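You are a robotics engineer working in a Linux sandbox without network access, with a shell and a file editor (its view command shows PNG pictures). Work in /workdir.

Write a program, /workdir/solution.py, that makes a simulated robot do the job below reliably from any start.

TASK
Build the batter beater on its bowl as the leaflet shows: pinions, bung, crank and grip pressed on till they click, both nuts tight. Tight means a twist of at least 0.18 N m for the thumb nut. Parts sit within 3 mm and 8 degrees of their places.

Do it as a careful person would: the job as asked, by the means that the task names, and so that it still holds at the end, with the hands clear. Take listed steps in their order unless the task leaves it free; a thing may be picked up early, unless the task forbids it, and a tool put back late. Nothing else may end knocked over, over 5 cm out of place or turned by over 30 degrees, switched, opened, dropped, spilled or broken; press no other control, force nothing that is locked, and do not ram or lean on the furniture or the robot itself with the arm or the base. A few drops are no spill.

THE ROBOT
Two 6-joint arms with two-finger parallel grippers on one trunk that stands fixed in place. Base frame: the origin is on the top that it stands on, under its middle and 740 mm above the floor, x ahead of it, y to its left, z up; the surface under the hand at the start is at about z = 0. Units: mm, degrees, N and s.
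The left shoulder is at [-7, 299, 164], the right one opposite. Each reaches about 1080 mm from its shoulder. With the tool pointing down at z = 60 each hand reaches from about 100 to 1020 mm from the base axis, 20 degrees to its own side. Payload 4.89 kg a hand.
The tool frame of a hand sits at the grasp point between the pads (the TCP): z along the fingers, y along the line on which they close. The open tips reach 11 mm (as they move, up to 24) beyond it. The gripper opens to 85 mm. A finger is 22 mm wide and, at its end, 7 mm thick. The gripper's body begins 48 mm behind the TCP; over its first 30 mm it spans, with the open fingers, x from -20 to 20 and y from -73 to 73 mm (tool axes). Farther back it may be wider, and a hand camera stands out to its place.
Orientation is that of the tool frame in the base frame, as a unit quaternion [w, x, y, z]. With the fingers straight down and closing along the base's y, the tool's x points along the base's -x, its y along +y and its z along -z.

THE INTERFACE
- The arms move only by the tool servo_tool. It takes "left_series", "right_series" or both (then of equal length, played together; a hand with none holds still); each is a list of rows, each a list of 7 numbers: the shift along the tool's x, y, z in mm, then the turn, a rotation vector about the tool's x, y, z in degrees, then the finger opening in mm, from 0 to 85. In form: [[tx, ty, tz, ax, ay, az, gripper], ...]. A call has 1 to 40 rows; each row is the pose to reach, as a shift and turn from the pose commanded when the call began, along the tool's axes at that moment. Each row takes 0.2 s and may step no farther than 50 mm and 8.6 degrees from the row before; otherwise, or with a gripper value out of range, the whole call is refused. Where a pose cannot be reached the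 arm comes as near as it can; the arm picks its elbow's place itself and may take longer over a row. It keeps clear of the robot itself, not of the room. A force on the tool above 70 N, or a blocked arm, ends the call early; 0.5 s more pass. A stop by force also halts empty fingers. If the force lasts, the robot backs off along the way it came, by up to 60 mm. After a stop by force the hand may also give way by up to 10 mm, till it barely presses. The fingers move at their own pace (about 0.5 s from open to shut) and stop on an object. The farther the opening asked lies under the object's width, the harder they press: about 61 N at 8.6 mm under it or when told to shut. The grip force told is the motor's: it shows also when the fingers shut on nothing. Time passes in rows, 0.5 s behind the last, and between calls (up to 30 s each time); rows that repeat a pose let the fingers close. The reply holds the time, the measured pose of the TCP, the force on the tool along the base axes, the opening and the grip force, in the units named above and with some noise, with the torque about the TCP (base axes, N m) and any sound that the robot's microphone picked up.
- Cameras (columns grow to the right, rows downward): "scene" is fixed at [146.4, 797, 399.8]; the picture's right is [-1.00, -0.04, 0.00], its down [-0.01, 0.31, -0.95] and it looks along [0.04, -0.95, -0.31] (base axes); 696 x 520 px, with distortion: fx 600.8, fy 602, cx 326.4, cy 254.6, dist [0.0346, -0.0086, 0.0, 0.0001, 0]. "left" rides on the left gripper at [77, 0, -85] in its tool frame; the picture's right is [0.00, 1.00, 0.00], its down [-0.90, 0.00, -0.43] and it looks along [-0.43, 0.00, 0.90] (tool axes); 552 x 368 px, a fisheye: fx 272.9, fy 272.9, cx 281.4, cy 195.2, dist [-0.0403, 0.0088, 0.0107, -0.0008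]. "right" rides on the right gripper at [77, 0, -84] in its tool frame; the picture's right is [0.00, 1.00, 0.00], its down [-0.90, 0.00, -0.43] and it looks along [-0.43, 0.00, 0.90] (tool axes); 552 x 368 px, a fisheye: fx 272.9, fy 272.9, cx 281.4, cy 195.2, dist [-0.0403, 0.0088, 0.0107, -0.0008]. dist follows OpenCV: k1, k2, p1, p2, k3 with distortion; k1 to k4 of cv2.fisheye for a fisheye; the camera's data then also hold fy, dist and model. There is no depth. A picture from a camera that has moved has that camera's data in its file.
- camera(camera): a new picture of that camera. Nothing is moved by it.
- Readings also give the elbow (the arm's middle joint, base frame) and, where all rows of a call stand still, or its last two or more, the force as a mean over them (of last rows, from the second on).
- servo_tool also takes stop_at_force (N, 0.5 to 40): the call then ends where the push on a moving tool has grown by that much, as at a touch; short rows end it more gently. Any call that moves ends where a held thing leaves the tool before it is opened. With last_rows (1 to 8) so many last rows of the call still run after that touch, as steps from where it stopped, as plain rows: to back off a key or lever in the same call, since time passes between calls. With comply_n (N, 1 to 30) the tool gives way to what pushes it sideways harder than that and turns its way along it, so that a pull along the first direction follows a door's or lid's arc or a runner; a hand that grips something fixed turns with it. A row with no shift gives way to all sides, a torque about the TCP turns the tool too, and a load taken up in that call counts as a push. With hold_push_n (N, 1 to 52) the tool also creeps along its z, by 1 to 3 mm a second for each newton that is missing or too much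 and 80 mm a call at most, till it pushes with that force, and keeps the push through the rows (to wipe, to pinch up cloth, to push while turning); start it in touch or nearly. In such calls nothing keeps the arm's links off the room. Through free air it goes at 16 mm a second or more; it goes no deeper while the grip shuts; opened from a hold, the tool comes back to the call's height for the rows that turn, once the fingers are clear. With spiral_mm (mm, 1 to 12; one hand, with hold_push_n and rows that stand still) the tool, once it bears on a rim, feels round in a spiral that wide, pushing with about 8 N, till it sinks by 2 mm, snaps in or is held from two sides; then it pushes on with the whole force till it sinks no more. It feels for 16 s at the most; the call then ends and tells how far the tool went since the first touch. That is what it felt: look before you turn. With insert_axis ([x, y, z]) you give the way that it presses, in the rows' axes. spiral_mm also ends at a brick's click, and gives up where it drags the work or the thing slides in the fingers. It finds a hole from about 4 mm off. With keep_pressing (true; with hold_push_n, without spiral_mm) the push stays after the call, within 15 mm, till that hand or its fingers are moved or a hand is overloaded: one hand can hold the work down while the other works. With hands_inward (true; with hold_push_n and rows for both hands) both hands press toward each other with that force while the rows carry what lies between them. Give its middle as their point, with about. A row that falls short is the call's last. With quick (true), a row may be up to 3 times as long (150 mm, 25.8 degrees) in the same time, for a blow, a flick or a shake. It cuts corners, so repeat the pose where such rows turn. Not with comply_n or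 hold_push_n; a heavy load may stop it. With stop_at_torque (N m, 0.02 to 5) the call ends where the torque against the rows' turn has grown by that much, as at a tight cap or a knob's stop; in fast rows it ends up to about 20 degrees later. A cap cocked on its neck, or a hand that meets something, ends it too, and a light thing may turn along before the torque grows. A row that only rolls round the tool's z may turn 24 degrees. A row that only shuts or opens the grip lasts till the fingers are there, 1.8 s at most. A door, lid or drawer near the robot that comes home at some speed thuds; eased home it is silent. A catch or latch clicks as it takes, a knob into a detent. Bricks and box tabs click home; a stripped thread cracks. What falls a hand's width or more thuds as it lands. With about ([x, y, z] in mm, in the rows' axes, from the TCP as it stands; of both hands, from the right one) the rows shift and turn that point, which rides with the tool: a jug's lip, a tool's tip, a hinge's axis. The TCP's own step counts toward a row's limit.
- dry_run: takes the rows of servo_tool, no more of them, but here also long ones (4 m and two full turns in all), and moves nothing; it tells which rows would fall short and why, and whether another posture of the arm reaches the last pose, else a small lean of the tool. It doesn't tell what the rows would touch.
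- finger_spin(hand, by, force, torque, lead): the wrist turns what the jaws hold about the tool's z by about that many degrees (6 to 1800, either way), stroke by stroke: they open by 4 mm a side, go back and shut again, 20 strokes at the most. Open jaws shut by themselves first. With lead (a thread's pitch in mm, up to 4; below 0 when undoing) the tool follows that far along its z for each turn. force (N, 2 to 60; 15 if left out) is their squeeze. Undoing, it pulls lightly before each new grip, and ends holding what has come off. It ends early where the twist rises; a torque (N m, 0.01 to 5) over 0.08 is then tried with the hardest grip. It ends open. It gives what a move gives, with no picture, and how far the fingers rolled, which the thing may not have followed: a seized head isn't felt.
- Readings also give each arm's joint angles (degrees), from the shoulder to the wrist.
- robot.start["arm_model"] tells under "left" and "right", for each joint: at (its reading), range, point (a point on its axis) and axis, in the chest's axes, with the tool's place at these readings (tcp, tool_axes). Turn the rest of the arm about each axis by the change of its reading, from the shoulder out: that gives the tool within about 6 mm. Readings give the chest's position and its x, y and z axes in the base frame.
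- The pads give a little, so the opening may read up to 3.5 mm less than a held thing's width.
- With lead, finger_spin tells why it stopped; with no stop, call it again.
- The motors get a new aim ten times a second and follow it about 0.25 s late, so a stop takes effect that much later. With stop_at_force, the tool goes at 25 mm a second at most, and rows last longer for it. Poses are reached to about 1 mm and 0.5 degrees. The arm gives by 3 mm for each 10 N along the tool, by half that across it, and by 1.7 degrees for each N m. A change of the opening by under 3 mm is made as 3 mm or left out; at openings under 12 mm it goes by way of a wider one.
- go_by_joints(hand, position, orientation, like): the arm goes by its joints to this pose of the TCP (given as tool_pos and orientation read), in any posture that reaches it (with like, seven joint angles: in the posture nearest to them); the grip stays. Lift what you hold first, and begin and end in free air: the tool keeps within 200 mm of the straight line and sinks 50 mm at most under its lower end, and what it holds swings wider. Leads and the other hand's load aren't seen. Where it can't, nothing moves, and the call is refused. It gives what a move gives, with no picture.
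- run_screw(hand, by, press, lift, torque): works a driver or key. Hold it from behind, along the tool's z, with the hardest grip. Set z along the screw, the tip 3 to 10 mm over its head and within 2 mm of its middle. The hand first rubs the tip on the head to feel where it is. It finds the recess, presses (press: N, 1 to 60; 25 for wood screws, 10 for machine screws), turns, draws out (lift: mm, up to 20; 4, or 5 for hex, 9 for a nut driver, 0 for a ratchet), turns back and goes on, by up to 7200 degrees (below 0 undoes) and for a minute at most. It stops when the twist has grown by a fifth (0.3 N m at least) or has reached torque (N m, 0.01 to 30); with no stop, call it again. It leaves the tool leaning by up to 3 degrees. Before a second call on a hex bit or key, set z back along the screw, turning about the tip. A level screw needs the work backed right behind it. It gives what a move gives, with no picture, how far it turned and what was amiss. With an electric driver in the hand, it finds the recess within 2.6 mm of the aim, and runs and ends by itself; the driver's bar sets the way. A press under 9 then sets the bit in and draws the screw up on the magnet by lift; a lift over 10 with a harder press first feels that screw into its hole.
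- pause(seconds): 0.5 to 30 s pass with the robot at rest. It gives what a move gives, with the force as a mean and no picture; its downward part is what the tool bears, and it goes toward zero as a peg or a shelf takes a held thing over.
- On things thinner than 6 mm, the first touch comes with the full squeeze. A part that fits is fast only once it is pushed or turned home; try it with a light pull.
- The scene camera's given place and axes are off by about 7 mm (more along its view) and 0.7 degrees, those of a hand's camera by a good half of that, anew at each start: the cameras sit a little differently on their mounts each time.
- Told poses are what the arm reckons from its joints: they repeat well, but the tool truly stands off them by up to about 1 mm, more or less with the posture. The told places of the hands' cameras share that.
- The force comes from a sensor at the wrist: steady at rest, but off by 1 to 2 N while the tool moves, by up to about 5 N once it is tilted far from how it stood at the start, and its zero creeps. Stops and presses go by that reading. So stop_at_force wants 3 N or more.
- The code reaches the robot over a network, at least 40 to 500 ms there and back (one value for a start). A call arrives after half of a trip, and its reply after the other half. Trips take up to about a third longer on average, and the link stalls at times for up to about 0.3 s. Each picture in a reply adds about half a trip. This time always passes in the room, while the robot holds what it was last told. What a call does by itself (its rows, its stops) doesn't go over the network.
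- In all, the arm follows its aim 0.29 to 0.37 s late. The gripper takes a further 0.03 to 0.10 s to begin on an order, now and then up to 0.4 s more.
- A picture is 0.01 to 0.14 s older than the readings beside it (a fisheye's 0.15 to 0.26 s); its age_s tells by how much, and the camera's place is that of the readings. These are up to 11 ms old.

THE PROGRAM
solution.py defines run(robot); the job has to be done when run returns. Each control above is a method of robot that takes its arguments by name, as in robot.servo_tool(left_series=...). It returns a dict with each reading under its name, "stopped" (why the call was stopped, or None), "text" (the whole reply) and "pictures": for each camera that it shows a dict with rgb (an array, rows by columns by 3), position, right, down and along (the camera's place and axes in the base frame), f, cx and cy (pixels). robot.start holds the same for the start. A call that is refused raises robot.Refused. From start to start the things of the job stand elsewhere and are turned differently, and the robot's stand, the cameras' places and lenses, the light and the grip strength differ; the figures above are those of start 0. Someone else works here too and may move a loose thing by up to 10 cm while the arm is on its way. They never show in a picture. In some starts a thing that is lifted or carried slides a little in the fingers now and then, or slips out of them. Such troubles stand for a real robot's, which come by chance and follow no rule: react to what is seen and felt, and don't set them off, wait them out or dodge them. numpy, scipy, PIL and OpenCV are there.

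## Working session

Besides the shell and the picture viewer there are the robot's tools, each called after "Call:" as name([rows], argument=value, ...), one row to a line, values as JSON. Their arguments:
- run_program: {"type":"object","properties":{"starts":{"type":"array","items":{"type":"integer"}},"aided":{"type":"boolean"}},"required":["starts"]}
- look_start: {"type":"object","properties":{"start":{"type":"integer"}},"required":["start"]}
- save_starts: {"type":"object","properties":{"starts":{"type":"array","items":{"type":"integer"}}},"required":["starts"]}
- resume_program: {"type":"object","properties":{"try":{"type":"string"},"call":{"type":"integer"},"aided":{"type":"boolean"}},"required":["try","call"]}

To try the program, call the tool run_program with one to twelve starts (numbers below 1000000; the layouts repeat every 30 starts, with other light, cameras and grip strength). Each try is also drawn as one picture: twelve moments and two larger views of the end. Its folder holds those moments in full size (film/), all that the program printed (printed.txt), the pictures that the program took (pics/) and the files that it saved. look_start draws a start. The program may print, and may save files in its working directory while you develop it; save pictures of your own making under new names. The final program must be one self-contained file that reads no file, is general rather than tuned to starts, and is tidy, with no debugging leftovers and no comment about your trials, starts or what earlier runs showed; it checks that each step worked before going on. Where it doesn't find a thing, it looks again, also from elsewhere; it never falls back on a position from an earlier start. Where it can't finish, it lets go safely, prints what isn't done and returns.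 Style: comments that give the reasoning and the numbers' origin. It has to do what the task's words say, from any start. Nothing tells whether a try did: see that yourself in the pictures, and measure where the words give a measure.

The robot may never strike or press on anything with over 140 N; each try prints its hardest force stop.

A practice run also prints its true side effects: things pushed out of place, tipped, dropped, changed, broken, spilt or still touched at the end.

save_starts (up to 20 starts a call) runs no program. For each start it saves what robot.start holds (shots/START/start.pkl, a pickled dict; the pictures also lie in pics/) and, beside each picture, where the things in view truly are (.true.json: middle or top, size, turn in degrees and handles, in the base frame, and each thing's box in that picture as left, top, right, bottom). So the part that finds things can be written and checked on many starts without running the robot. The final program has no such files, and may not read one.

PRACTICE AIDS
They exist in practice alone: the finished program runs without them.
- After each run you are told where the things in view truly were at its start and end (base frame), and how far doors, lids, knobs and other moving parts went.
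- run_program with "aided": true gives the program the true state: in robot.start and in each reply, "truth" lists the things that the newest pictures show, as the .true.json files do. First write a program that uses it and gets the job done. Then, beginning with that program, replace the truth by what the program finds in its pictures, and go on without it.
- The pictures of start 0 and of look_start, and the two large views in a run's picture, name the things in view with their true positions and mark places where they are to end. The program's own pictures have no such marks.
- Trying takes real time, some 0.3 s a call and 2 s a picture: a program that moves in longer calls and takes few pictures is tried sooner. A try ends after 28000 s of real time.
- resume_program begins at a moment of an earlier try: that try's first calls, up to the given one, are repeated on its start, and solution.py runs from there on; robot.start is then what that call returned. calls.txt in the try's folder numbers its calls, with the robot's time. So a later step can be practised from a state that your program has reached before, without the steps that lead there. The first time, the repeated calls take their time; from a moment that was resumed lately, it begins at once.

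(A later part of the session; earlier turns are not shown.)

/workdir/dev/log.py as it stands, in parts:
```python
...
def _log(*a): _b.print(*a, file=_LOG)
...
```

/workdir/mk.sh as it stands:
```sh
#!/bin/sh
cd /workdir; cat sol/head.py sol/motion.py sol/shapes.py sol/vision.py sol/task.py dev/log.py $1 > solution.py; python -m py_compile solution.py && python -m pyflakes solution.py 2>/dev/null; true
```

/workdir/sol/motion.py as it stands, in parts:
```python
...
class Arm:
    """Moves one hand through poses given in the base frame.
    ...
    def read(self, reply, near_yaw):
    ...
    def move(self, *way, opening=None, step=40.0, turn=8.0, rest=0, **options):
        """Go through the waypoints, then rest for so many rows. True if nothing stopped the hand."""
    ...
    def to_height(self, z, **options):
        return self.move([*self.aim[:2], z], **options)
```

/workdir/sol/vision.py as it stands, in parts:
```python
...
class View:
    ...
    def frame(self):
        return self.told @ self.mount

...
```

```bash
cd /workdir; ls runs/021_start16 | head -20; grep -v '^  ' runs/021_start16/log.txt | cut -c1-200 | head -230
```

```text
calls.txt
film
film.png
log.txt
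p000.pkl
p001.pkl
p002.pkl
p003.pkl
p004.pkl
p005.pkl
p006.pkl
p007.pkl
p008.pkl
p009.pkl
p010.pkl
p011.pkl
p012.pkl
p013.pkl
p014.pkl
p015.pkl
* calibrated [-0.33, 6.51, -4.17, -0.27, -0.04, 0.23] deck [51.77, 199.99, 23.3, 0.0, 0.0, 0.15] [([52.0, 200.0, 39.0], -90.0, 0)]
-- find_work
* work True [155.29, -20.44, 0.12, 0.05, 0.02, 14.95] like 0.77 [([155.0, -20.0, 44.0], -75.0, 0)]
-- make_room
* work True [155.07, -20.15, 0.05, -0.01, 0.07, 15.37] like 0.88 [([155.0, -20.0, 44.0], -75.0, 0)]
* work False [155.07, -20.15, 0.05, -0.01, 0.07, 15.37] like 0.09 [([167.0, -19.0, 44.0], -75.0, 0)]
-- find_work
* work True [166.97, -19.19, -0.03, -0.03, 0.07, 16.51] like 0.77 [([167.0, -19.0, 44.0], -75.0, 0)]
==== whisk (0, 34) t=50 #26
-- take
* survey deck [51.7, 199.5, 23.3] 0 0.79 | whisk [192.2, 245.4, 10.0] 0 0.52 | whisk [192.5, 155.2, 10.0] 0 0.52
* grasp [90. -0.]
* held [-0.06, 0.17, -92.35, -0.04, 0.04, 90.0] like 0.49
-- approach
* held [0.13, -0.18, -91.96, -0.19, 0.13, 90.0] like 0.44
* work True [166.9, -18.84, -0.23, 0.03, 0.01, 15.3] like 0.83 [([167.0, -19.0, 44.0], -75.0, 0)]
* held [-0.21, -0.05, -91.86, 0.05, 0.23, 90.0] like 0.48
* work True [167.13, -18.85, 0.59, -0.03, 0.02, 15.35] like 0.85 [([167.0, -19.0, 44.0], -75.0, 0)]
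-- insert
* inserted whisk height 3.7 seat 4.5
* work True [167.81, -19.78, -0.04, -0.02, 0.0, 15.03] like 0.79 [([167.0, -20.0, 44.0], -75.0, 0)]
* seat whisk [0.05, 34.2, 4.2, 0.35, -0.13, -0.0] like 0.49 [([167.0, -20.0, 44.0], -75.0, 0), ([159.0, 13.0, 59.0], -74.0, 0), ([192.0, 155.0, 64.0], -90.0, 0)]
==== whisk (0, -34) t=106 #57
-- take
* grasp [90. -0.]
* held [-0.57, -0.16, -90.91, 0.31, 0.11, 90.0] like 0.47
-- approach
* held [-0.65, -0.1, -90.92, 0.4, 0.05, 90.0] like 0.40
* work True [167.03, -19.32, 0.2, -0.01, -0.06, 13.91] like 0.67 [([167.0, -20.0, 44.0], -75.0, 0)]
* held [-0.58, 0.23, -91.1, 0.33, -0.05, 90.0] like 0.45
* work True [167.39, -19.4, 0.63, -0.01, -0.02, 14.65] like 0.70 [([167.0, -20.0, 44.0], -75.0, 0)]
-- insert
* inserted whisk height 3.7 seat 4.5
* work True [167.34, -19.4, 0.11, 0.03, 0.06, 15.27] like 0.65 [([168.0, -20.0, 44.0], -75.0, 0)]
* seat whisk [0.18, -34.53, 3.77, -0.29, -0.04, 0.0] like 0.60 [([168.0, -20.0, 44.0], -75.0, 0), ([159.0, 13.0, 59.0], -74.0, 0), ([176.0, -53.0, 59.0], -75.0, 0)]
==== deck (0, 0) t=142 #82
* work True [167.19, -20.31, 0.2, -0.04, 0.03, 15.18] like 0.64 [([168.0, -20.0, 44.0], -75.0, 0)]
* peg [0.96 0.49] like 0.19
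* peg [ 0.16 -0.11] like 0.20
-- take
* grasp [180.3  -0. ]
* held [0.11, -0.0, -25.69, -0.01, 0.28, -0.08] like 0.78
* held [0.07, -0.09, -25.74, -0.14, 0.46, -0.21] like 0.75
* work True [168.18, -22.03, 0.41, -0.12, 0.02, 14.5] like 0.55 [([168.0, -20.0, 44.0], -75.0, 0)]
* held [-0.09, 0.04, -25.72, -0.22, 0.29, -0.12] like 0.76
-- insert
* inserted deck height 93.6 seat 93.5
* work True [167.42, -21.03, 93.23, -0.02, 0.01, 14.15] like 0.75 [([168.0, -21.0, 109.0], -76.0, 0)]
* seat deck [0.0, 0.0, 0.0, 0.0, 0.0, 0.0] like 0.75 [([168.0, -21.0, 109.0], -76.0, 0)]
* calibrated [-0.74, 3.95, 1.47, -0.2, -0.09, -0.02] deck [167.57, -20.82, 93.5, 0.0, 0.0, 13.96] [([168.0, -21.0, 109.0], -76.0, 0)]
==== bush (0, 34) t=231 #134
-- take
* survey thumb nut [4.2, -296.1, 10.0] 0 0.86 | post [121.0, -230.0, 10.0] 0 0.85 | thumb nut [62.5, -296.1, 10.0] 0 0.84 | post [121.2, -163.9, 10.0] 0 0.84 | washer [120.9, -296.2, 10.0] 0 0.81 | bu
* grasp [-180.    5.]
* held [0.75, -0.33, -31.49, 5.36, -0.15, -90.0] like 0.58
-- approach
* held [0.72, -0.43, -31.58, 5.47, -0.13, -90.0] like 0.73
* work True [167.59, -20.92, 94.18, 0.04, 0.04, 14.05] like 0.76 [([168.0, -21.0, 109.0], -76.0, 0)]
* peg [0.18 0.61] like 0.17
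* held [0.78, -0.1, -31.61, 5.34, -0.09, -90.0] like 0.73
* work True [167.56, -20.56, 94.33, 0.01, 0.04, 14.01] like 0.76 [([168.0, -21.0, 109.0], -76.0, 0)]
-- insert
* inserted bush height -5.5 seat -5.5
* work True [167.76, -20.84, 93.52, -0.15, 0.03, 14.02] like 0.72 [([168.0, -21.0, 109.0], -76.0, 0)]
* seat bush [-0.03, 34.27, -5.88, -0.0, 0.0, 0.0] like 0.75 [([159.0, 13.0, 95.0], -1.0, 0), ([5.0, -230.0, 17.0], -90.0, 0)]
==== bush (0, -34) t=292 #171
-- take
* grasp [-90.  -0.]
* held [0.29, -0.12, -31.34, 0.64, 0.36, -90.0] like 0.67
-- approach
* held [0.25, -0.02, -31.46, 0.47, 0.31, -90.0] like 0.70
* work True [167.66, -20.78, 93.72, -0.08, -0.02, 14.11] like 0.74 [([168.0, -21.0, 109.0], -76.0, 0)]
* peg [1.65 0.74] like 0.25
* held [0.19, -0.11, -31.17, -0.07, 0.28, -90.0] like 0.60
* work True [167.8, -20.38, 93.84, -0.12, 0.08, 14.12] like 0.72 [([168.0, -21.0, 109.0], -76.0, 0)]
-- insert
* inserted bush height -4.4 seat -5.5
* work True [167.77, -20.38, 93.51, -0.03, -0.01, 14.14] like 0.78 [([168.0, -21.0, 109.0], -76.0, 0)]
* seat bush [0.09, -33.9, -5.32, -0.0, 0.0, -0.0] like 0.72 [([159.0, 13.0, 95.0], -1.0, 0), ([176.0, -53.0, 95.0], -76.0, 0)]
==== bung (-40, -33) t=330 #196
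-- take
* grasp [-90.  -0.]
* held [-0.05, -0.04, -33.4, -0.02, -0.09, -90.0] like 0.48
-- approach
* held [-0.29, -0.29, -33.4, 0.05, -0.05, -90.0] like 0.54
* work True [167.93, -20.6, 93.64, -0.07, 0.04, 14.04] like 0.68 [([168.0, -21.0, 109.0], -76.0, 0)]
* held [-0.52, -0.3, -33.51, -0.17, -0.01, -90.0] like 0.59
* work True [167.92, -20.46, 93.9, -0.05, 0.13, 14.13] like 0.71 [([168.0, -21.0, 109.0], -76.0, 0)]
-- insert
* inserted bung height -6.4 seat -7
* work True [168.12, -20.04, 93.29, -0.02, 0.06, 13.93] like 0.74 [([168.0, -20.0, 109.0], -76.0, 0)]
* seat bung [-40.2, -32.72, -5.24, -0.0, 0.0, 0.0] like 0.84 []
-- press
==== washer (0, 0) t=385 #232
-- take
* grasp [-90.  -0.]
* held [-0.66, -0.27, -25.23, 0.06, 0.06, -55.0] like 0.71
-- approach
* held [-0.78, -0.39, -25.63, -0.25, 0.35, -55.0] like 0.75
* work True [167.78, -20.4, 93.51, -0.06, 0.09, 13.97] like 0.76 [([168.0, -20.0, 109.0], -76.0, 0)]
* held [-0.88, -0.51, -25.59, -0.48, 0.56, -55.0] like 0.76
* work True [167.99, -20.09, 94.02, -0.04, 0.08, 14.06] like 0.70 [([168.0, -20.0, 109.0], -76.0, 0)]
-- insert
* inserted washer height -0.1 seat 0
* work True [167.56, -19.77, 93.85, -0.1, 0.1, 14.18] like 0.71 [([167.0, -20.0, 109.0], -76.0, 0)]
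* seat washer [0.27, 0.07, 0.57, -0.0, 0.0, 0.0] like 0.62 [([167.0, -20.0, 98.0], -111.0, 0)]
==== drive gear (0, 0) t=423 #257
-- take
* grasp [-130.2   -0. ]
* held [0.3, -0.33, -44.39, 0.46, 0.39, -90.41] like 0.35
-- approach
* held [0.43, -0.31, -44.33, 0.78, 0.24, -89.98] like 0.38
* work True [167.44, -20.15, 93.52, -0.15, 0.05, 14.01] like 0.72 [([167.0, -20.0, 109.0], -76.0, 0)]
* held [0.37, -0.39, -43.93, 0.56, 0.2, -90.09] like 0.45
* work True [167.79, -19.88, 93.56, -0.13, 0.03, 13.88] like 0.73 [([167.0, -20.0, 109.0], -76.0, 0)]
-- insert
* inserted drive gear height 8.8 seat 8.7
* work True [167.1, -20.54, 93.41, -0.12, -0.01, 13.94] like 0.68 [([167.0, -20.0, 109.0], -76.0, 0)]
* seat drive gear [-0.11, 0.23, 9.2, 0.0, 0.0, -0.08] like 0.66 [([167.0, -20.0, 109.0], -76.0, 0), ([167.0, -20.0, 98.0], -111.0, 0), ([167.0, -21.0, 130.0], -36.0, 0), ([262.0, 200.0, 15.0], 0.0, 0)
==== pinion (0, 34) t=458 #281
-- take
* grasp [-89.7  -0. ]
PRINT Trying again: the pinion was not between the fingers.
==== pinion (0, 34) t=469 #288
-- take
* survey thumb nut [4.4, -296.3, 10.0] 0 0.86 | post [121.4, -164.2, 10.0] 0 0.86 | post [121.1, -230.2, 10.0] 0 0.85 | thumb nut [62.5, -296.3, 10.0] 0 0.83 | crank [258.4, -180.7, 10.0] -1 0.71 | pi
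* grasp [-199.9    5. ]
* held [-0.36, -0.17, -26.15, 4.39, 0.17, -89.46] like 0.49
-- approach
* held [-0.46, -0.48, -25.75, 4.31, 0.14, -90.04] like 0.53
* work True [167.34, -20.21, 94.01, 0.0, -0.0, 14.03] like 0.73 [([167.0, -20.0, 109.0], -76.0, 0)]
* mesh -0.6
* peg [-0.8   0.95] like 0.08
* held [-0.17, -0.31, -29.51, 4.23, 0.12, -89.42] like 0.47
* work True [167.33, -20.38, 94.33, 0.01, -0.01, 14.13] like 0.69 [([167.0, -20.0, 109.0], -76.0, 0)]
-- insert
* inserted pinion height 9.1 seat 8.5
* work True [167.11, -20.55, 93.25, -0.03, -0.03, 14.07] like 0.65 [([167.0, -20.0, 109.0], -76.0, 0)]
* seat pinion [-0.37, 34.84, 11.56, 0.0, 0.0, -3.37] like 0.69 [([158.0, 13.0, 109.0], 29.0, 1), ([63.0, -230.0, 15.0], -90.0, 0)]
-- press
==== pinion (0, -34) t=540 #334
-- take
* grasp [-90.2  -0. ]
* held [-0.24, -0.11, -25.9, 0.02, 0.04, -90.01] like 0.55
-- approach
* held [-0.19, 0.05, -26.04, 0.55, -0.02, -92.53] like 0.43
* work True [167.39, -20.66, 93.53, -0.11, 0.0, 13.96] like 0.67 [([167.0, -21.0, 109.0], -76.0, 0)]
* mesh -2.7
* peg [ 1.67 -1.26] like 0.15
* held [-0.16, 0.37, -26.17, 0.83, -0.04, -91.72] like 0.49
* work True [167.4, -20.59, 93.67, -0.03, -0.02, 13.95] like 0.67 [([167.0, -21.0, 109.0], -76.0, 0)]
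-- insert
* inserted pinion height 11.2 seat 8.5
* work True [168.01, -20.94, 93.29, -0.09, -0.06, 14.37] like 0.67 [([168.0, -21.0, 109.0], -76.0, 0)]
* seat pinion [0.69, -34.92, 9.68, 0.0, 0.0, -1.28] like 0.68 [([159.0, 12.0, 107.0], 29.0, 0), ([177.0, -54.0, 109.0], -77.0, 0)]
-- press
==== post (46, 0) t=596 #371
-- take
* grasp [-58.5  -0. ]
* held [-0.31, -0.09, -33.35, -0.28, 1.25, -0.01] like 0.59
-- approach
* held [-0.79, -0.36, -33.55, -0.22, 2.76, -0.0] like 0.40
* work True [167.15, -21.45, 93.45, 0.01, 0.01, 14.36] like 0.67 [([168.0, -21.0, 109.0], -75.0, 0)]
* held [-0.73, -0.62, -33.83, -0.31, 2.57, -0.01] like 0.39
* work True [167.54, -21.65, 93.24, 0.08, 0.02, 14.48] like 0.64 [([168.0, -21.0, 109.0], -75.0, 0)]
-- insert
* inserted post height 0.2 seat 0
* work True [168.0, -21.38, 93.84, 0.09, -0.01, 14.23] like 0.56 [([168.0, -22.0, 109.0], -76.0, 0)]
* seat post [46.27, 0.22, -1.69, 0.0, 0.0, -0.0] like 0.58 [([213.0, -10.0, 107.0], 162.0, 0), ([121.0, -230.0, 24.0], -90.0, 0)]
==== post (-46, 0) t=647 #403
-- take
* grasp [-90.  -0.]
* held [-0.3, -0.5, -33.49, 0.3, 0.28, 0.0] like 0.71
-- approach
* held [-0.5, -0.34, -34.7, 0.29, 1.01, 0.0] like 0.46
* work True [168.08, -21.48, 93.48, 0.01, 0.08, 14.32] like 0.60 [([168.0, -22.0, 109.0], -76.0, 0)]
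* held [-0.56, -0.24, -34.46, 0.28, 0.89, 0.0] like 0.47
* work True [168.26, -21.71, 93.62, 0.18, 0.04, 14.26] like 0.63 [([168.0, -22.0, 109.0], -76.0, 0)]
-- insert
* inserted post height -0.6 seat 0
* work True [168.56, -21.55, 93.38, 0.11, -0.02, 14.7] like 0.63 [([169.0, -22.0, 109.0], -75.0, 0)]
* seat post [-46.35, -0.08, -1.26, -0.0, 0.0, 0.0] like 0.55 [([213.0, -10.0, 107.0], 162.0, 0), ([124.0, -34.0, 107.0], -167.0, 0)]
==== bridge (0, 0) t=695 #431
-- take
* survey bridge [261.9, 199.3, 10.0] 90 0.91
* grasp [-90.1  -0. ]
* held [0.96, -0.3, -25.69, -0.1, 0.21, -0.2] like 0.81
-- approach
* held [1.03, -0.67, -25.56, -0.09, 0.15, -0.15] like 0.70
* work True [168.61, -21.68, 93.38, 0.03, 0.01, 14.33] like 0.56 [([169.0, -22.0, 109.0], -75.0, 0)]
* held [0.94, -0.66, -25.26, -0.07, -0.1, -0.12] like 0.62
* work True [168.56, -21.62, 93.73, 0.01, -0.0, 14.51] like 0.56 [([169.0, -22.0, 109.0], -75.0, 0)]
-- insert
PRINT Trying again: the bridge slipped out.
==== bridge (0, 0) t=744 #458
-- take
* survey 
* survey crank [257.5, -181.3, 10.0] -0 0.69
* survey 
PRINT Stopped: no bridge was found. Not done: bridge, thumb nut, thumb nut, crank, grip
```

View /workdir/runs/021_start16/film.png

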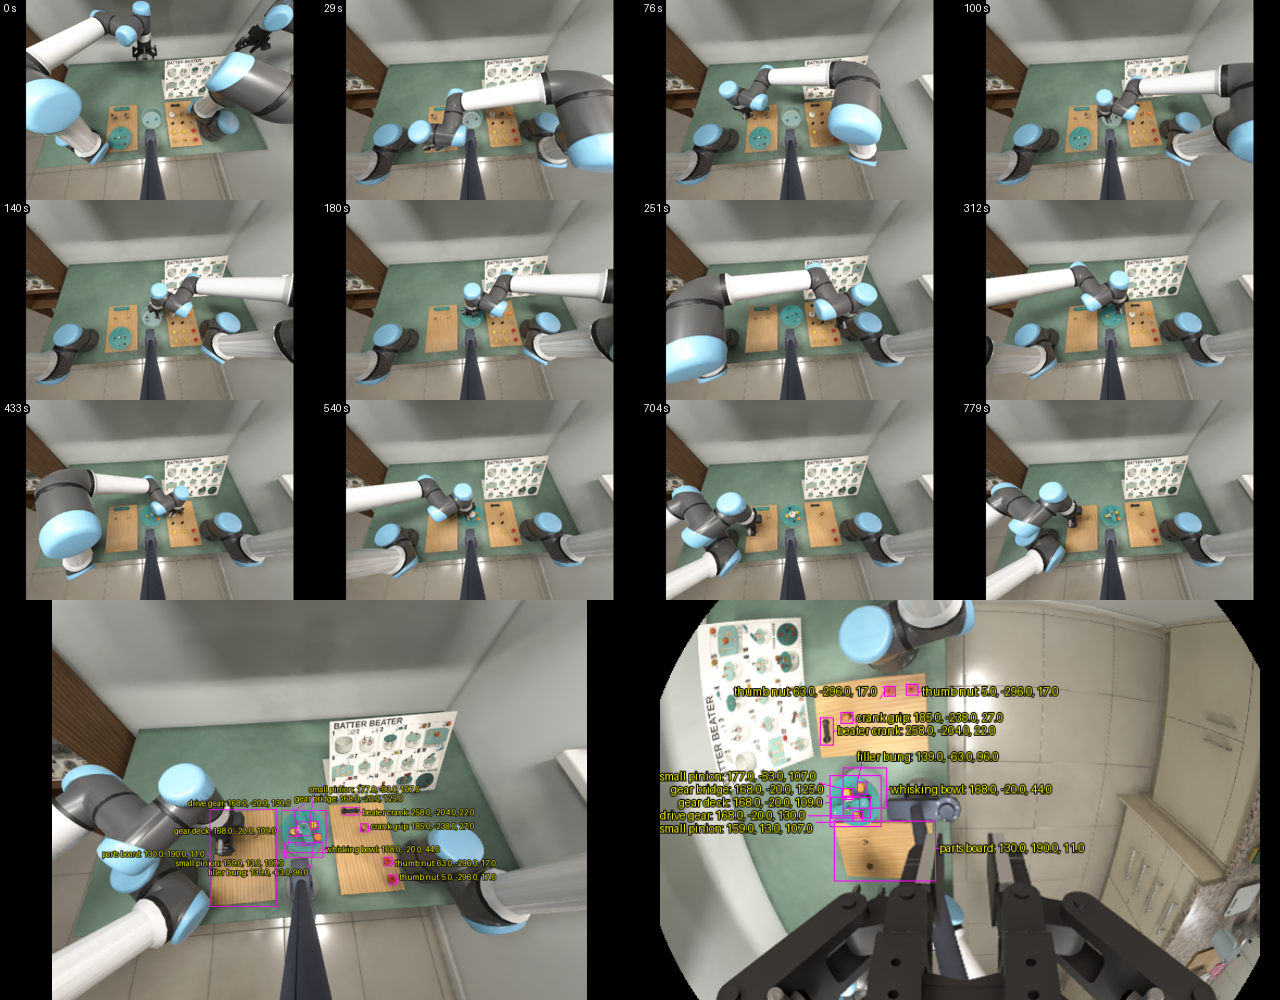

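```bash
cd /workdir && L=runs/021_start16/log.txt; grep -n -A32 '==== bridge (0, 0) t=695' $L | tail -3 | cut -c1-250;  grep -B14 'PRINT Trying again: the bridge' $L | cut -c1-260; echo; grep -A8 '==== drive gear' $L | cut -c1-200; grep -A22 '==== pinion (0, 34) t=469' $L | cut -c1-200; echo; grep -n 'out of reach' $L | cut -c1-220 | head -20
```

```text
644-  l 736s #454 [167.3, -20.7, 188.4, -165.8, -0.3, -0.3] err [-0.1, 0.7, -0.2, -0.2, -0.1, -0.2] F [-0.4, -0.2, 0.2] Mz 0.0 gap 25.9 45.3 {'stop_at_force': 5} {'head pan, tilt': '[-4.0, 62.1]'} 
645-  l 738s #455 [167.3, -20.8, 188.5, -165.8, -0.3, -0.3] err [] F [-0.2, -0.4, 0.2] Mz 0.0 gap 25.9 45.5  {'head pan, tilt': '[-4.0, 62.1]'} 
646-  pic p105 #456
  l 731s #450 [166.4, -21.6, 207.4, -165.3, -0.3, -0.3] err [-1.1, 0.2, -1.4, -0.2, -0.0, -0.1] F [-0.4, 0.0, 0.0] Mz 0.0 gap 25.9 45.5  {'head pan, tilt': '[-4.0, 62.1]'} 
  l 732s #451 [166.2, -21.6, 207.5, -165.2, -0.3, -0.3] err [] F [-0.5, 0.1, 0.1] Mz 0.0 gap 25.9 45.8  {'head pan, tilt': '[-4.0, 62.1]'} 
  pic p104 #452
* held [1.03, -0.67, -25.56, -0.09, 0.15, -0.15] like 0.70
* work True [168.61, -21.68, 93.38, 0.03, 0.01, 14.33] like 0.56 [([169.0, -22.0, 109.0], -75.0, 0)]
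  l 735s #453 [167.1, -21.7, 200.2, -165.8, -0.3, -0.3] err [-0.3, -0.3, 0.6, -0.2, -0.1, -0.2] F [-0.2, -0.2, -0.1] Mz -0.01 gap 25.9 46.2  {'head pan, tilt': '[-4.0, 62.1]'} 
  l 736s #454 [167.3, -20.7, 188.4, -165.8, -0.3, -0.3] err [-0.1, 0.7, -0.2, -0.2, -0.1, -0.2] F [-0.4, -0.2, 0.2] Mz 0.0 gap 25.9 45.3 {'stop_at_force': 5} {'head pan, tilt': '[-4.0, 62.1]'} 
  l 738s #455 [167.3, -20.8, 188.5, -165.8, -0.3, -0.3] err [] F [-0.2, -0.4, 0.2] Mz 0.0 gap 25.9 45.5  {'head pan, tilt': '[-4.0, 62.1]'} 
  pic p105 #456
* held [0.94, -0.66, -25.26, -0.07, -0.1, -0.12] like 0.62
* work True [168.56, -21.62, 93.73, 0.01, -0.0, 14.51] like 0.56 [([169.0, -22.0, 109.0], -75.0, 0)]
-- insert
  l 741s #457 [168.1, -22.0, 187.4, -165.1, -0.1, 0.2] err [0.6, -0.7, 0.2, 0.3, -0.2, 0.3] F [0.1, 0.1, -0.1] Mz 0.0 gap 25.9 45.7  {'head pan, tilt': '[-4.0, 62.1]'} 
  l 744s #458 [167.6, -21.7, 165.0, -165.1, 0.2, 0.1] err [0.1, -0.5, 21.5, 0.3, 0.1, 0.2] F [-0.8, -0.4, 1.0] Mz 0.0 gap 11.9 45.3 {'stop_at_force': 4} {'head pan, tilt': '[-4.0, 62.1]', 'stopped in row 14 (left hand)': 'force'} STOP stopped in row 14 (left h
PRINT Trying again: the bridge slipped out.

==== drive gear (0, 0) t=423 #257
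-- take
  dry every row is in reach
* grasp [-130.2   -0. ]
  l 426s #259 [187.9, -167.9, 123.8, -130.3, 0.0, 0.1] err [-0.4, 0.1, -0.2, -0.1, 0.0, 0.1] F [-1.0, -0.4, 0.6] Mz 0.0 gap 28.7 0.0 {'opening': 28.1} {'head pan, tilt': '[-4.0, 62.1]'} 
  pic p063 #260
  l 429s #261 [187.8, -167.8, 84.0, -130.3, -0.0, 0.0] err [-0.3, -0.1, 0.0, -0.1, 0.0, 0.0] F [-1.2, -0.2, 0.9] Mz 0.01 gap 28.7 0.1 {'stop_at_force': 6} {'head pan, tilt': '[-4.0, 62.1]'} 
  l 431s #262 [188.1, -167.4, 54.5, -130.3, -0.0, 0.0] err [-0.0, 0.3, 0.5, -0.1, 0.0, 0.0] F [-0.3, 0.0, 0.7] Mz 0.01 gap 28.7 0.1 {'stop_at_force': 5} {'head pan, tilt': '[-4.0, 62.1]'} 
  l 433s #263 [188.1, -167.4, 54.6, -130.3, -0.0, 0.0] err [] F [-0.5, 0.2, 0.7] Mz 0.01 gap 28.7 0.0  {'head pan, tilt': '[-4.0, 62.1]'} 
==== pinion (0, 34) t=469 #288
-- take
  l 473s #289 [184.8, -249.5, 214.6, -90.1, -0.0, 0.2] err [-0.2, 0.5, -0.4, -0.1, -0.0, 0.2] F [-0.7, 0.2, -0.1] Mz 0.0 gap 60.5 0.1 {'opening': 60} {'head pan, tilt': '[-4.0, 62.1]'} 
  pic p071 #290
  l 475s #291 [130.4, -304.9, 214.8, -90.1, -0.0, 0.2] err [0.4, 0.1, -0.2, -0.1, -0.0, 0.2] F [-0.2, -0.1, 0.1] Mz 0.0 gap 60.5 0.0 {'opening': 60} {'head pan, tilt': '[-4.0, 62.1]'} 
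  pic p072 #292
  l 478s #293 [84.8, -250.0, 215.4, -90.0, -0.0, -0.3] err [-0.2, 0.0, 0.4, 0.0, -0.0, -0.3] F [-0.6, -0.6, -0.4] Mz 0.0 gap 60.5 0.1 {'opening': 60} {'head pan, tilt': '[-4.0, 62.1]'} 
  pic p073 #294
* survey thumb nut [4.4, -296.3, 10.0] 0 0.86 | post [121.4, -164.2, 10.0] 0 0.86 | post [121.1, -230.2, 10.0] 0 0.85 | thumb nut [62.5, -296.3, 10.0] 0 0.83 | crank [258.4, -180.7, 10.0] -1 0.71 | pi
  dry left hand would fall short: row 4, 5 (row 4: the arm would meet the robot's body; short by
  dry left hand would fall short: row 4, 5 (row 4: the arm would meet the robot's body; short by
  dry left hand would fall short: row 5, 6 (row 5: the arm would meet the robot's body; short by
  dry left hand would fall short: row 4, 5 (row 4: the arm would meet the robot's body; short by
  dry left hand would fall short: row 6, 7 (row 6: the arm would meet the robot's body; short by
  dry left hand would fall short: row 3, 4, 5 (row 3: the arm would meet the robot's body; short
  dry left hand would fall short: row 4, 5 (row 4: the arm would meet the robot's body; short by
  dry left hand would fall short: row 6 (row 6: the arm would meet the robot's body; short by 57
  dry left hand would fall short: row 2, 3, 4, 5 (row 2: the arm would meet the robot's body; sh
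  dry every row is in reach
* grasp [-199.9    5. ]
  l 493s #305 [-4.8, -163.9, 106.3, -199.7, 5.0, 0.1] err [-0.9, -0.6, 0.4, 0.1, -0.0, 0.1] F [-0.6, -0.3, -0.1] Mz -0.01 gap 44.4 0.1 {'opening': 44} {'head pan, tilt': '[-4.0, 62.1]'} 
  pic p074 #306
  l 496s #307 [-4.4, -163.3, 65.9, -200.8, 5.0, -0.0] err [-0.2, -0.2, -0.0, 0.1, 0.0, -0.0] F [-0.8, -0.1, 0.1] Mz 0.0 gap 44.4 0.1 {'stop_at_force': 6} {'head pan, tilt': '[-4.0, 62.1]'} 
```

```bash
cd /workdir && L=runs/021_start16/log.txt; awk '/^====/{print} /^-- insert/{p=1} p&&/^  [lr] /{print} /^\* inserted|PRINT/{p=0}' $L | cut -c1-190; grep -A14 -m1 '^-- press' $L | cut -c1-200
```

```text
==== whisk (0, 34) t=50 #26
  r 97s #51 [158.1, 13.8, 116.3, 105.4, -0.2, -0.6] err [0.2, 0.0, 0.4, 0.0, -0.1, -0.3] F [-0.4, -1.0, 0.6] Mz 0.02 gap 12.9 46.0  {'head pan, tilt': '[-4.0, 62.1]'} 
  r 100s #52 [157.9, 13.9, 96.1, 105.6, -0.4, -0.4] err [0.0, 0.1, 1.7, 0.2, -0.3, -0.2] F [-0.2, -0.7, 3.3] Mz 0.01 gap 12.9 45.7 {'stop_at_force': 4} {'head pan, tilt': '[-4.0, 62.1]'} 
==== whisk (0, -34) t=106 #57
  r 134s #77 [175.5, -52.3, 114.7, 104.8, -0.1, 0.3] err [-0.3, 0.1, -0.5, 0.1, 0.2, 0.3] F [-0.3, -0.2, 0.7] Mz 0.01 gap 12.9 45.8  {'head pan, tilt': '[-4.0, 62.1]'} 
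  r 138s #78 [176.0, -52.4, 95.4, 104.7, -0.3, -0.2] err [0.2, -0.0, 1.7, 0.0, 0.1, -0.2] F [0.6, -0.3, 1.1] Mz 0.0 gap 12.9 46.1 {'stop_at_force': 4} {'head pan, tilt': '[-4.0, 62.1]', 'sto
==== deck (0, 0) t=142 #82
  r 175s #103 [169.0, -21.7, 155.5, 194.7, -0.5, -0.1] err [0.4, -0.2, 0.4, 0.1, -0.2, 0.0] F [-1.0, -0.4, 0.4] Mz 0.01 gap 11.9 45.5  {'head pan, tilt': '[-4.0, 62.1]'} 
  r 180s #104 [168.1, -21.7, 126.9, 194.6, -0.4, 0.3] err [-0.1, 0.2, 9.8, -0.0, -0.2, 0.4] F [-0.5, -0.2, -0.5] Mz 0.0 gap 11.9 45.8 {'stop_at_force': 4} {'head pan, tilt': '[-4.0, 62.1]', 
  r 181s #105 [168.3, -21.3, 130.1, 194.7, -0.0, -0.3] err [-0.5, 0.4, 0.7, 0.1, 0.2, -0.2] F [0.2, 0.0, -1.0] Mz 0.0 gap 11.9 45.6  {'head pan, tilt': '[-4.0, 62.1]'} 
  r 182s #106 [169.0, -21.6, 127.4, 194.7, -0.0, -0.3] err [0.2, 0.2, 10.3, 0.1, 0.2, -0.2] F [0.6, -0.6, -0.4] Mz -0.01 gap 11.9 46.1 {'stop_at_force': 4} {'head pan, tilt': '[-4.0, 62.1]',
  r 184s #107 [167.9, -22.5, 130.1, 194.6, -0.6, -0.2] err [0.4, -0.4, 0.2, -0.0, -0.3, -0.1] F [0.1, 0.1, -0.5] Mz -0.01 gap 11.9 45.5  {'head pan, tilt': '[-4.0, 62.1]'} 
  r 185s #108 [167.6, -22.6, 127.5, 194.7, -0.5, -0.2] err [0.1, -0.5, 10.4, 0.1, -0.2, -0.1] F [0.1, 0.4, 0.3] Mz 0.0 gap 11.9 46.2 {'stop_at_force': 4} {'head pan, tilt': '[-4.0, 62.1]', '
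  r 186s #109 [167.8, -20.3, 130.1, 194.6, -0.6, -0.2] err [-0.2, 0.9, 0.1, -0.0, -0.3, -0.1] F [0.6, -0.9, -1.2] Mz -0.01 gap 11.9 45.5  {'head pan, tilt': '[-4.0, 62.1]'} 
  r 188s #110 [167.8, -20.7, 126.1, 194.7, 0.1, 0.1] err [-0.2, 0.6, 9.0, 0.1, 0.4, 0.2] F [0.2, -0.1, -0.6] Mz -0.01 gap 11.9 46.1 {'stop_at_force': 4} {'head pan, tilt': '[-4.0, 62.1]', 's
  r 189s #111 [167.5, -23.1, 128.6, 194.6, -0.5, -0.2] err [-0.8, -0.5, -0.0, -0.0, -0.2, -0.1] F [0.2, -0.4, -0.8] Mz -0.01 gap 11.9 46.0  {'head pan, tilt': '[-4.0, 62.1]'} 
  r 190s #112 [168.6, -22.9, 127.4, 194.6, -0.5, -0.2] err [0.3, -0.3, 10.3, -0.0, -0.2, -0.1] F [0.3, -0.8, -0.2] Mz -0.02 gap 11.9 46.0 {'stop_at_force': 4} {'head pan, tilt': '[-4.0, 62.1
  r 192s #113 [168.7, -20.8, 130.2, 194.6, -0.5, -0.2] err [-0.2, -0.1, 0.3, -0.0, -0.2, -0.1] F [-0.6, -0.2, -0.9] Mz -0.01 gap 11.9 45.5  {'head pan, tilt': '[-4.0, 62.1]'} 
  r 193s #114 [168.4, -21.0, 126.2, 194.6, -0.0, -0.3] err [-0.5, -0.3, 9.1, -0.0, 0.2, -0.2] F [-0.3, 0.5, -1.2] Mz -0.01 gap 11.9 46.0 {'stop_at_force': 4} {'head pan, tilt': '[-4.0, 62.1]
  r 195s #115 [167.5, -22.8, 128.9, 194.6, -0.4, 0.4] err [0.1, 0.3, 0.2, -0.0, -0.1, 0.5] F [0.5, 0.3, -1.2] Mz -0.01 gap 11.9 45.5  {'head pan, tilt': '[-4.0, 62.1]'} 
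  r 196s #116 [167.0, -23.0, 127.2, 194.6, -0.3, 0.4] err [-0.4, 0.1, 10.1, -0.0, -0.0, 0.5] F [0.4, -0.4, -0.9] Mz -0.01 gap 11.9 45.6 {'stop_at_force': 4} {'head pan, tilt': '[-4.0, 62.1]'
  r 197s #117 [167.5, -21.2, 129.5, 194.7, -0.1, -0.6] err [0.6, -0.0, -0.2, 0.1, 0.2, -0.5] F [0.3, -0.3, -1.2] Mz -0.01 gap 11.9 45.8  {'head pan, tilt': '[-4.0, 62.1]'} 
  r 200s #118 [167.6, -20.7, 119.7, 194.7, -0.6, -0.5] err [0.7, 0.5, 2.6, 0.1, -0.4, -0.4] F [0.3, -0.3, -0.9] Mz 0.01 gap 11.9 45.9 {'stop_at_force': 4} {'head pan, tilt': '[-4.0, 62.1]', 
==== bush (0, 34) t=231 #134
  l 283s #166 [159.2, 14.7, 147.8, -75.8, 5.4, -0.2] err [0.4, -0.5, -0.6, 0.1, 0.0, -0.1] F [-0.2, 0.2, 0.3] Mz -0.01 gap 19.2 45.6  {'head pan, tilt': '[-4.0, 62.1]'} 
  l 287s #167 [158.7, 14.7, 120.4, -75.8, 5.5, 0.2] err [-0.1, 0.2, 2.5, 0.2, 0.2, 0.3] F [-0.9, -0.2, 0.9] Mz 0.01 gap 19.2 45.9 {'stop_at_force': 4} {'head pan, tilt': '[-4.0, 62.1]', 'sto
==== bush (0, -34) t=292 #171
  l 321s #191 [178.0, -52.7, 148.2, -75.8, 0.1, 0.1] err [0.6, -0.3, 0.6, 0.1, 0.0, -0.1] F [-0.3, -0.3, 0.3] Mz 0.0 gap 18.9 45.7  {'head pan, tilt': '[-4.0, 62.1]'} 
  l 325s #192 [175.9, -53.4, 120.7, -76.4, -0.5, 0.2] err [-0.0, 0.2, 3.6, -0.5, -0.5, 0.0] F [-0.9, 0.5, 0.9] Mz -0.01 gap 18.9 46.2 {'stop_at_force': 4} {'head pan, tilt': '[-4.0, 62.1]', 
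==== bung (-40, -33) t=330 #196
  l 358s #215 [137.6, -61.5, 130.3, -75.8, 0.1, -0.1] err [0.7, 0.3, -0.7, 0.1, 0.2, 0.0] F [-0.3, -0.3, 0.1] Mz 0.01 gap 24.1 45.9  {'head pan, tilt': '[-4.0, 62.1]'} 
  l 360s #216 [136.9, -61.7, 124.8, -76.4, 0.1, -0.1] err [0.1, 0.1, 6.8, -0.5, 0.2, 0.0] F [-0.4, -0.1, 0.1] Mz -0.02 gap 24.1 45.8 {'stop_at_force': 4} {'head pan, tilt': '[-4.0, 62.1]', '
  l 361s #217 [137.6, -61.9, 127.3, -75.6, -0.5, -0.4] err [0.1, -0.2, -0.0, 0.3, -0.3, -0.2] F [-0.9, -0.1, -0.6] Mz 0.0 gap 24.1 45.5  {'head pan, tilt': '[-4.0, 62.1]'} 
  l 363s #218 [138.1, -62.2, 125.4, -75.7, -0.4, -0.4] err [0.6, -0.5, 7.4, 0.2, -0.3, -0.3] F [-0.9, 0.0, 0.0] Mz -0.01 gap 24.1 45.6 {'stop_at_force': 4} {'head pan, tilt': '[-4.0, 62.1]',
  l 364s #219 [135.8, -61.5, 128.0, -76.2, 0.3, -0.0] err [-0.4, 0.5, 0.1, -0.3, 0.4, 0.1] F [-0.4, 0.0, -0.4] Mz -0.01 gap 24.1 46.1  {'head pan, tilt': '[-4.0, 62.1]'} 
  l 366s #220 [136.1, -61.6, 125.1, -75.6, -0.2, 0.1] err [-0.1, 0.4, 7.1, 0.3, -0.1, 0.2] F [-0.4, -0.2, 0.6] Mz 0.0 gap 24.1 45.6 {'stop_at_force': 4} {'head pan, tilt': '[-4.0, 62.1]', 's
  l 367s #221 [136.2, -61.0, 127.6, -76.0, -0.1, 0.1] err [-0.5, 0.2, 0.0, -0.2, 0.0, 0.2] F [-0.5, 0.4, 0.2] Mz -0.02 gap 24.1 46.4  {'head pan, tilt': '[-4.0, 62.1]'} 
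  l 369s #222 [137.3, -61.3, 121.1, -75.7, -0.3, -0.4] err [0.6, -0.1, 3.1, 0.2, -0.2, -0.2] F [-0.6, 0.1, 1.2] Mz -0.01 gap 24.1 45.6 {'stop_at_force': 4} {'head pan, tilt': '[-4.0, 62.1]',
==== washer (0, 0) t=385 #232
  l 414s #252 [168.0, -18.9, 144.5, -110.9, -0.3, 0.4] err [0.3, 0.4, 0.4, 0.0, 0.3, 0.2] F [-0.4, -0.4, 0.1] Mz 0.02 gap 20.6 46.1  {'head pan, tilt': '[-4.0, 62.1]'} 
  l 418s #253 [167.6, -19.2, 119.5, -110.9, -0.6, -0.3] err [-0.1, 0.1, 2.4, 0.0, 0.0, -0.4] F [-0.2, -0.3, 1.1] Mz 0.01 gap 20.6 46.1 {'stop_at_force': 4} {'head pan, tilt': '[-4.0, 62.1]',
==== drive gear (0, 0) t=423 #257
  l 450s #276 [167.5, -19.8, 162.2, -75.9, 0.8, 0.2] err [0.3, 0.0, 0.2, 0.2, 0.2, 0.1] F [-0.7, -0.1, 0.3] Mz 0.0 gap 11.9 46.0  {'head pan, tilt': '[-4.0, 62.1]'} 
  l 454s #277 [167.0, -19.8, 146.3, -76.4, 0.8, 0.2] err [-0.2, 0.0, 2.6, -0.3, 0.2, 0.1] F [-1.0, -0.3, 0.9] Mz 0.0 gap 11.9 45.5 {'stop_at_force': 4} {'head pan, tilt': '[-4.0, 62.1]', 'st
==== pinion (0, 34) t=458 #281
==== pinion (0, 34) t=469 #288
  l 521s #323 [157.2, 16.0, 146.0, -76.9, 4.4, 0.4] err [0.1, 0.5, -0.3, 0.2, 0.2, 0.2] F [-1.2, 0.3, 0.1] Mz 0.01 gap 28.3 45.8  {'head pan, tilt': '[-4.0, 62.1]'} 
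  l 524s #324 [157.2, 15.2, 132.8, -76.9, 4.4, 0.4] err [0.1, -0.3, 3.0, 0.2, 0.2, 0.2] F [-0.7, 0.3, 1.1] Mz 0.01 gap 28.3 46.0 {'stop_at_force': 4} {'head pan, tilt': '[-4.0, 62.1]', 'stop
==== pinion (0, -34) t=540 #334
  l 569s #354 [178.2, -53.5, 142.5, -77.0, 0.8, 0.2] err [0.4, 0.3, 0.1, 0.0, -0.0, 0.3] F [-0.9, -0.6, 0.3] Mz 0.0 gap 28.3 45.7  {'head pan, tilt': '[-4.0, 62.1]'} 
  l 571s #355 [178.5, -53.8, 140.1, -77.0, 0.8, 0.2] err [0.7, -0.0, 14.2, 0.0, -0.0, 0.3] F [-0.4, -0.3, 0.8] Mz 0.01 gap 28.3 45.4 {'stop_at_force': 4} {'head pan, tilt': '[-4.0, 62.1]', '
  l 572s #356 [177.5, -53.0, 142.6, -77.5, 0.8, -0.2] err [-0.9, 0.6, 0.0, -0.4, -0.1, -0.2] F [-1.0, 0.3, -0.6] Mz 0.0 gap 28.3 46.2  {'head pan, tilt': '[-4.0, 62.1]'} 
  l 573s #357 [177.5, -53.0, 139.3, -77.4, 0.7, -0.3] err [-0.9, 0.6, 13.4, -0.4, -0.2, -0.3] F [-0.5, 0.3, 0.0] Mz 0.02 gap 28.3 45.9 {'stop_at_force': 4} {'head pan, tilt': '[-4.0, 62.1]',
  l 575s #358 [177.5, -54.2, 142.2, -76.9, 0.9, 0.1] err [0.4, -0.3, 0.4, 0.1, 0.1, 0.2] F [-0.2, 0.2, 0.0] Mz -0.01 gap 28.3 46.0  {'head pan, tilt': '[-4.0, 62.1]'} 
  l 576s #359 [177.6, -54.6, 140.1, -76.9, 0.9, 0.1] err [0.5, -0.7, 14.2, 0.1, 0.1, 0.2] F [-0.5, -0.3, 1.1] Mz 0.0 gap 28.3 45.5 {'stop_at_force': 4} {'head pan, tilt': '[-4.0, 62.1]', 'st
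  l 577s #360 [177.9, -52.4, 142.1, -76.9, 0.9, 0.1] err [0.3, 0.7, -0.5, 0.1, 0.1, 0.2] F [-0.4, -0.4, 0.2] Mz -0.01 gap 28.3 45.9  {'head pan, tilt': '[-4.0, 62.1]'} 
  l 580s #361 [177.0, -53.3, 131.1, -76.9, 0.7, -0.3] err [-0.6, -0.2, 5.2, 0.1, -0.2, -0.3] F [-0.8, -0.1, 1.6] Mz 0.01 gap 28.3 46.4 {'stop_at_force': 4} {'head pan, tilt': '[-4.0, 62.1]',
==== post (46, 0) t=596 #371
  l 625s #390 [211.4, -10.0, 175.5, -165.6, -2.9, -0.4] err [0.1, 0.0, 0.4, -0.1, -0.4, -0.0] F [-0.7, -0.2, 0.5] Mz 0.03 gap 15.7 45.9  {'head pan, tilt': '[-4.0, 62.1]'} 
  l 630s #391 [211.3, -10.1, 135.3, -165.6, -2.3, -0.6] err [0.1, -0.1, 10.7, -0.1, 0.3, -0.2] F [-0.5, -0.1, -0.7] Mz 0.01 gap 15.7 46.1 {'stop_at_force': 4} {'head pan, tilt': '[-4.0, 62.1
  l 631s #392 [211.4, -10.0, 138.6, -165.6, -2.7, -0.4] err [-0.5, -0.2, 0.8, -0.1, -0.1, 0.0] F [0.0, 0.4, -0.5] Mz 0.0 gap 15.7 46.3  {'head pan, tilt': '[-4.0, 62.1]'} 
  l 633s #393 [211.5, -10.0, 136.4, -165.6, -2.7, -0.4] err [-0.4, -0.2, 11.8, -0.1, -0.1, 0.0] F [-0.6, 0.2, -0.7] Mz 0.02 gap 15.7 46.0 {'stop_at_force': 4} {'head pan, tilt': '[-4.0, 62.1
  l 634s #394 [211.4, -10.0, 139.6, -165.2, -2.7, -0.3] err [0.8, 0.2, 0.7, 0.4, -0.2, 0.0] F [-0.2, 0.3, -0.3] Mz 0.0 gap 15.7 45.8  {'head pan, tilt': '[-4.0, 62.1]'} 
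  l 636s #395 [211.1, -9.7, 136.5, -165.2, -2.6, -0.4] err [0.6, 0.4, 11.9, 0.4, -0.0, 0.0] F [0.0, -0.1, -0.3] Mz 0.0 gap 15.7 45.2 {'stop_at_force': 4} {'head pan, tilt': '[-4.0, 62.1]', '
  l 637s #396 [211.3, -9.7, 138.5, -165.8, -2.6, -0.3] err [0.2, -0.4, -0.5, -0.2, -0.0, 0.1] F [-0.1, 0.2, 0.0] Mz 0.0 gap 15.7 45.9  {'head pan, tilt': '[-4.0, 62.1]'} 
  l 639s #397 [211.3, -9.4, 135.2, -165.8, -2.6, -0.3] err [0.3, -0.1, 10.6, -0.2, -0.0, 0.1] F [-0.9, 0.3, 0.2] Mz 0.0 gap 15.7 45.4 {'stop_at_force': 4} {'head pan, tilt': '[-4.0, 62.1]', 
  l 640s #398 [211.4, -10.3, 137.2, -165.8, -2.6, -0.3] err [-0.0, 0.4, -0.5, -0.2, -0.0, 0.1] F [0.2, 0.8, -0.2] Mz 0.0 gap 15.7 45.4  {'head pan, tilt': '[-4.0, 62.1]'} 
  l 642s #399 [211.5, -10.3, 127.3, -165.2, -2.6, -0.4] err [0.1, 0.3, 2.7, 0.4, -0.0, 0.0] F [-0.3, 0.1, 1.2] Mz 0.01 gap 15.7 45.7 {'stop_at_force': 4} {'head pan, tilt': '[-4.0, 62.1]', '
==== post (-46, 0) t=647 #403
  l 678s #422 [124.0, -33.2, 176.5, -165.9, -0.9, 0.6] err [0.3, -0.3, 0.4, -0.1, -0.0, 0.5] F [-0.3, -0.4, 0.2] Mz 0.01 gap 15.0 45.5  {'head pan, tilt': '[-4.0, 62.1]'} 
  l 680s #423 [123.5, -33.2, 171.0, -165.3, -0.9, 0.0] err [-0.1, -0.5, 45.4, 0.4, -0.1, -0.1] F [-0.2, 0.0, 0.1] Mz 0.01 gap 15.0 45.6 {'stop_at_force': 4} {'head pan, tilt': '[-4.0, 62.1]'
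  l 681s #424 [124.7, -32.2, 173.8, -165.7, -0.9, 0.0] err [0.3, 0.5, 0.3, -0.0, -0.1, -0.1] F [-0.5, 0.0, -0.5] Mz 0.0 gap 15.0 46.0  {'head pan, tilt': '[-4.0, 62.1]'} 
  l 682s #425 [124.2, -32.8, 170.9, -165.9, -0.8, -0.0] err [-0.1, -0.2, 45.3, -0.1, 0.0, -0.1] F [-0.2, -0.1, -0.2] Mz 0.0 gap 15.0 45.7 {'stop_at_force': 4} {'head pan, tilt': '[-4.0, 62.1
  l 684s #426 [123.0, -32.7, 174.2, -165.9, -0.8, 0.1] err [-0.0, 0.3, 0.8, -0.1, 0.0, -0.0] F [-0.4, 0.0, -0.5] Mz -0.01 gap 15.0 46.2  {'head pan, tilt': '[-4.0, 62.1]'} 
  l 690s #427 [123.1, -33.2, 127.5, -165.7, -0.7, 0.6] err [0.1, -0.3, 1.9, -0.0, 0.1, 0.5] F [-0.4, -0.3, 0.5] Mz 0.02 gap 15.0 45.6 {'stop_at_force': 4} {'head pan, tilt': '[-4.0, 62.1]', 
==== bridge (0, 0) t=695 #431
  l 741s #457 [168.1, -22.0, 187.4, -165.1, -0.1, 0.2] err [0.6, -0.7, 0.2, 0.3, -0.2, 0.3] F [0.1, 0.1, -0.1] Mz 0.0 gap 25.9 45.7  {'head pan, tilt': '[-4.0, 62.1]'} 
  l 744s #458 [167.6, -21.7, 165.0, -165.1, 0.2, 0.1] err [0.1, -0.5, 21.5, 0.3, 0.1, 0.2] F [-0.8, -0.4, 1.0] Mz 0.0 gap 11.9 45.3 {'stop_at_force': 4} {'head pan, tilt': '[-4.0, 62.1]', 's
==== bridge (0, 0) t=744 #458
-- press
  l 376s #227 [137.3, -61.5, 138.8, -76.2, 0.3, -0.0] err [0.0, 0.2, -0.5, -0.1, 0.3, -0.0] F [-0.3, -0.4, 0.6] Mz 0.0 gap 0.0 34.5 {'opening': 0} {'head pan, tilt': '[-4.0, 62.1]'} 
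  l 377s #228 [137.4, -61.3, 135.3, -76.2, 0.3, -0.0] err [0.1, 0.4, -0.0] F [-0.8, -0.6, 0.6] Mz 0.0 gap 0.0 35.1  {'head pan, tilt': '[-4.0, 62.1]'} 
  l 379s #229 [137.3, -61.6, 128.9, -76.2, 0.3, -0.0] err [0.0, 0.1, 4.6] F [-0.3, -0.4, 1.5] Mz 0.0 gap 0.0 35.7 {'stop_at_force': 4} {'head pan, tilt': '[-4.0, 62.1]', 'stopped in row 6 (left hand)'
  l 381s #230 [137.4, -61.9, 128.5, -76.2, 0.3, -0.0] err [] F [-1.7, 3.2, 13.1] Mz 0.0 gap 0.0 35.8 {'hold_push_n': 15} {'head pan, tilt': '[-4.0, 62.1]'} 
  l 383s #231 [137.2, -62.0, 127.6, -76.1, 0.2, -0.1] err [] F [-2.8, 5.9, 25.9] Mz 0.01 gap 0.0 36.2 {'hold_push_n': 25} {'head pan, tilt': '[-4.0, 62.1]', 'heard': 'snap'} 
  l 385s #232 [137.3, -61.9, 132.6, -76.2, 0.2, -0.1] err [0.0, -0.3, 0.0] F [-0.4, -0.1, -0.3] Mz -0.02 gap 0.0 34.9  {'head pan, tilt': '[-4.0, 62.1]'} 
==== washer (0, 0) t=385 #232
-- take
  dry every row is in reach
* grasp [-90.  -0.]
  l 388s #234 [119.9, -296.2, 105.8, -90.3, -0.0, 0.0] err [-1.0, -0.0, 0.3, -0.3, 0.0, 0.0] F [-0.7, -0.2, 0.0] Mz -0.01 gap 36.8 0.0 {'opening': 37} {'head pan, tilt': '[-4.0, 62.1]'} 
  pic p057 #235
  l 392s #236 [122.0, -295.7, 65.5, -89.8, -0.0, 0.0] err [0.3, 0.2, 0.0, 0.2, 0.0, 0.0] F [0.0, 0.0, 0.3] Mz 0.01 gap 36.8 0.1 {'stop_at_force': 6} {'head pan, tilt': '[-4.0, 62.1]'} 
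  l 394s #237 [122.1, -296.3, 35.4, -89.8, -0.0, 0.0] err [0.4, -0.4, -0.1, 0.2, 0.0, 0.0] F [-0.5, -0.3, 0.3] Mz 0.0 gap 36.8 0.0 {'stop_at_force': 5} {'head pan, tilt': '[-4.0, 62.1]'} 
```

```bash
cd /workdir && sed -n '455,459p' runs/021_start16/calls.txt | cut -c1-400; cat > dev/x1.py <<'E'


def run(robot):
    l, r = Arm(robot, 'left'), Arm(robot, 'right')
    l.to_height(360); l.move([330, 150, 380, -45, 0, 0], [260, 100, 300, -60], [167, -20, 220, -90], rest=2)
    cmd = np.zeros(6)
    p0 = l.frame.copy()
    def step(d):
        nonlocal cmd
        rep = robot.servo_tool(left_series=[[*map(float, d), 40.0]] * 2)
        cmd += d; l.read(rep, -90)
        T = np.linalg.inv(p0) @ l.frame
        got = np.r_[T[:3, 3], Rotation.from_matrix(T[:3, :3]).as_rotvec(degrees=True)]
        _log(np.round(cmd, 1).tolist(), 'err', np.round(got - cmd, 2).tolist(), rep['left_joint angles'])
    for axis, size in ((0, 0.3), (1, 0.3), (2, 2.0), (5, 0.2)):
        _log('axis', axis)
        for k in [1] * 6 + [0] * 2 + [-1] * 6 + [1, -1, 1, -1]:
            step(np.eye(6)[axis] * size * k)
E
./mk.sh dev/x1.py
```

```text
455 738.1 s servo_tool
456 738.5 s camera
457 740.6 s servo_tool
458 744.3 s servo_tool
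459 748.1 s servo_tool
```

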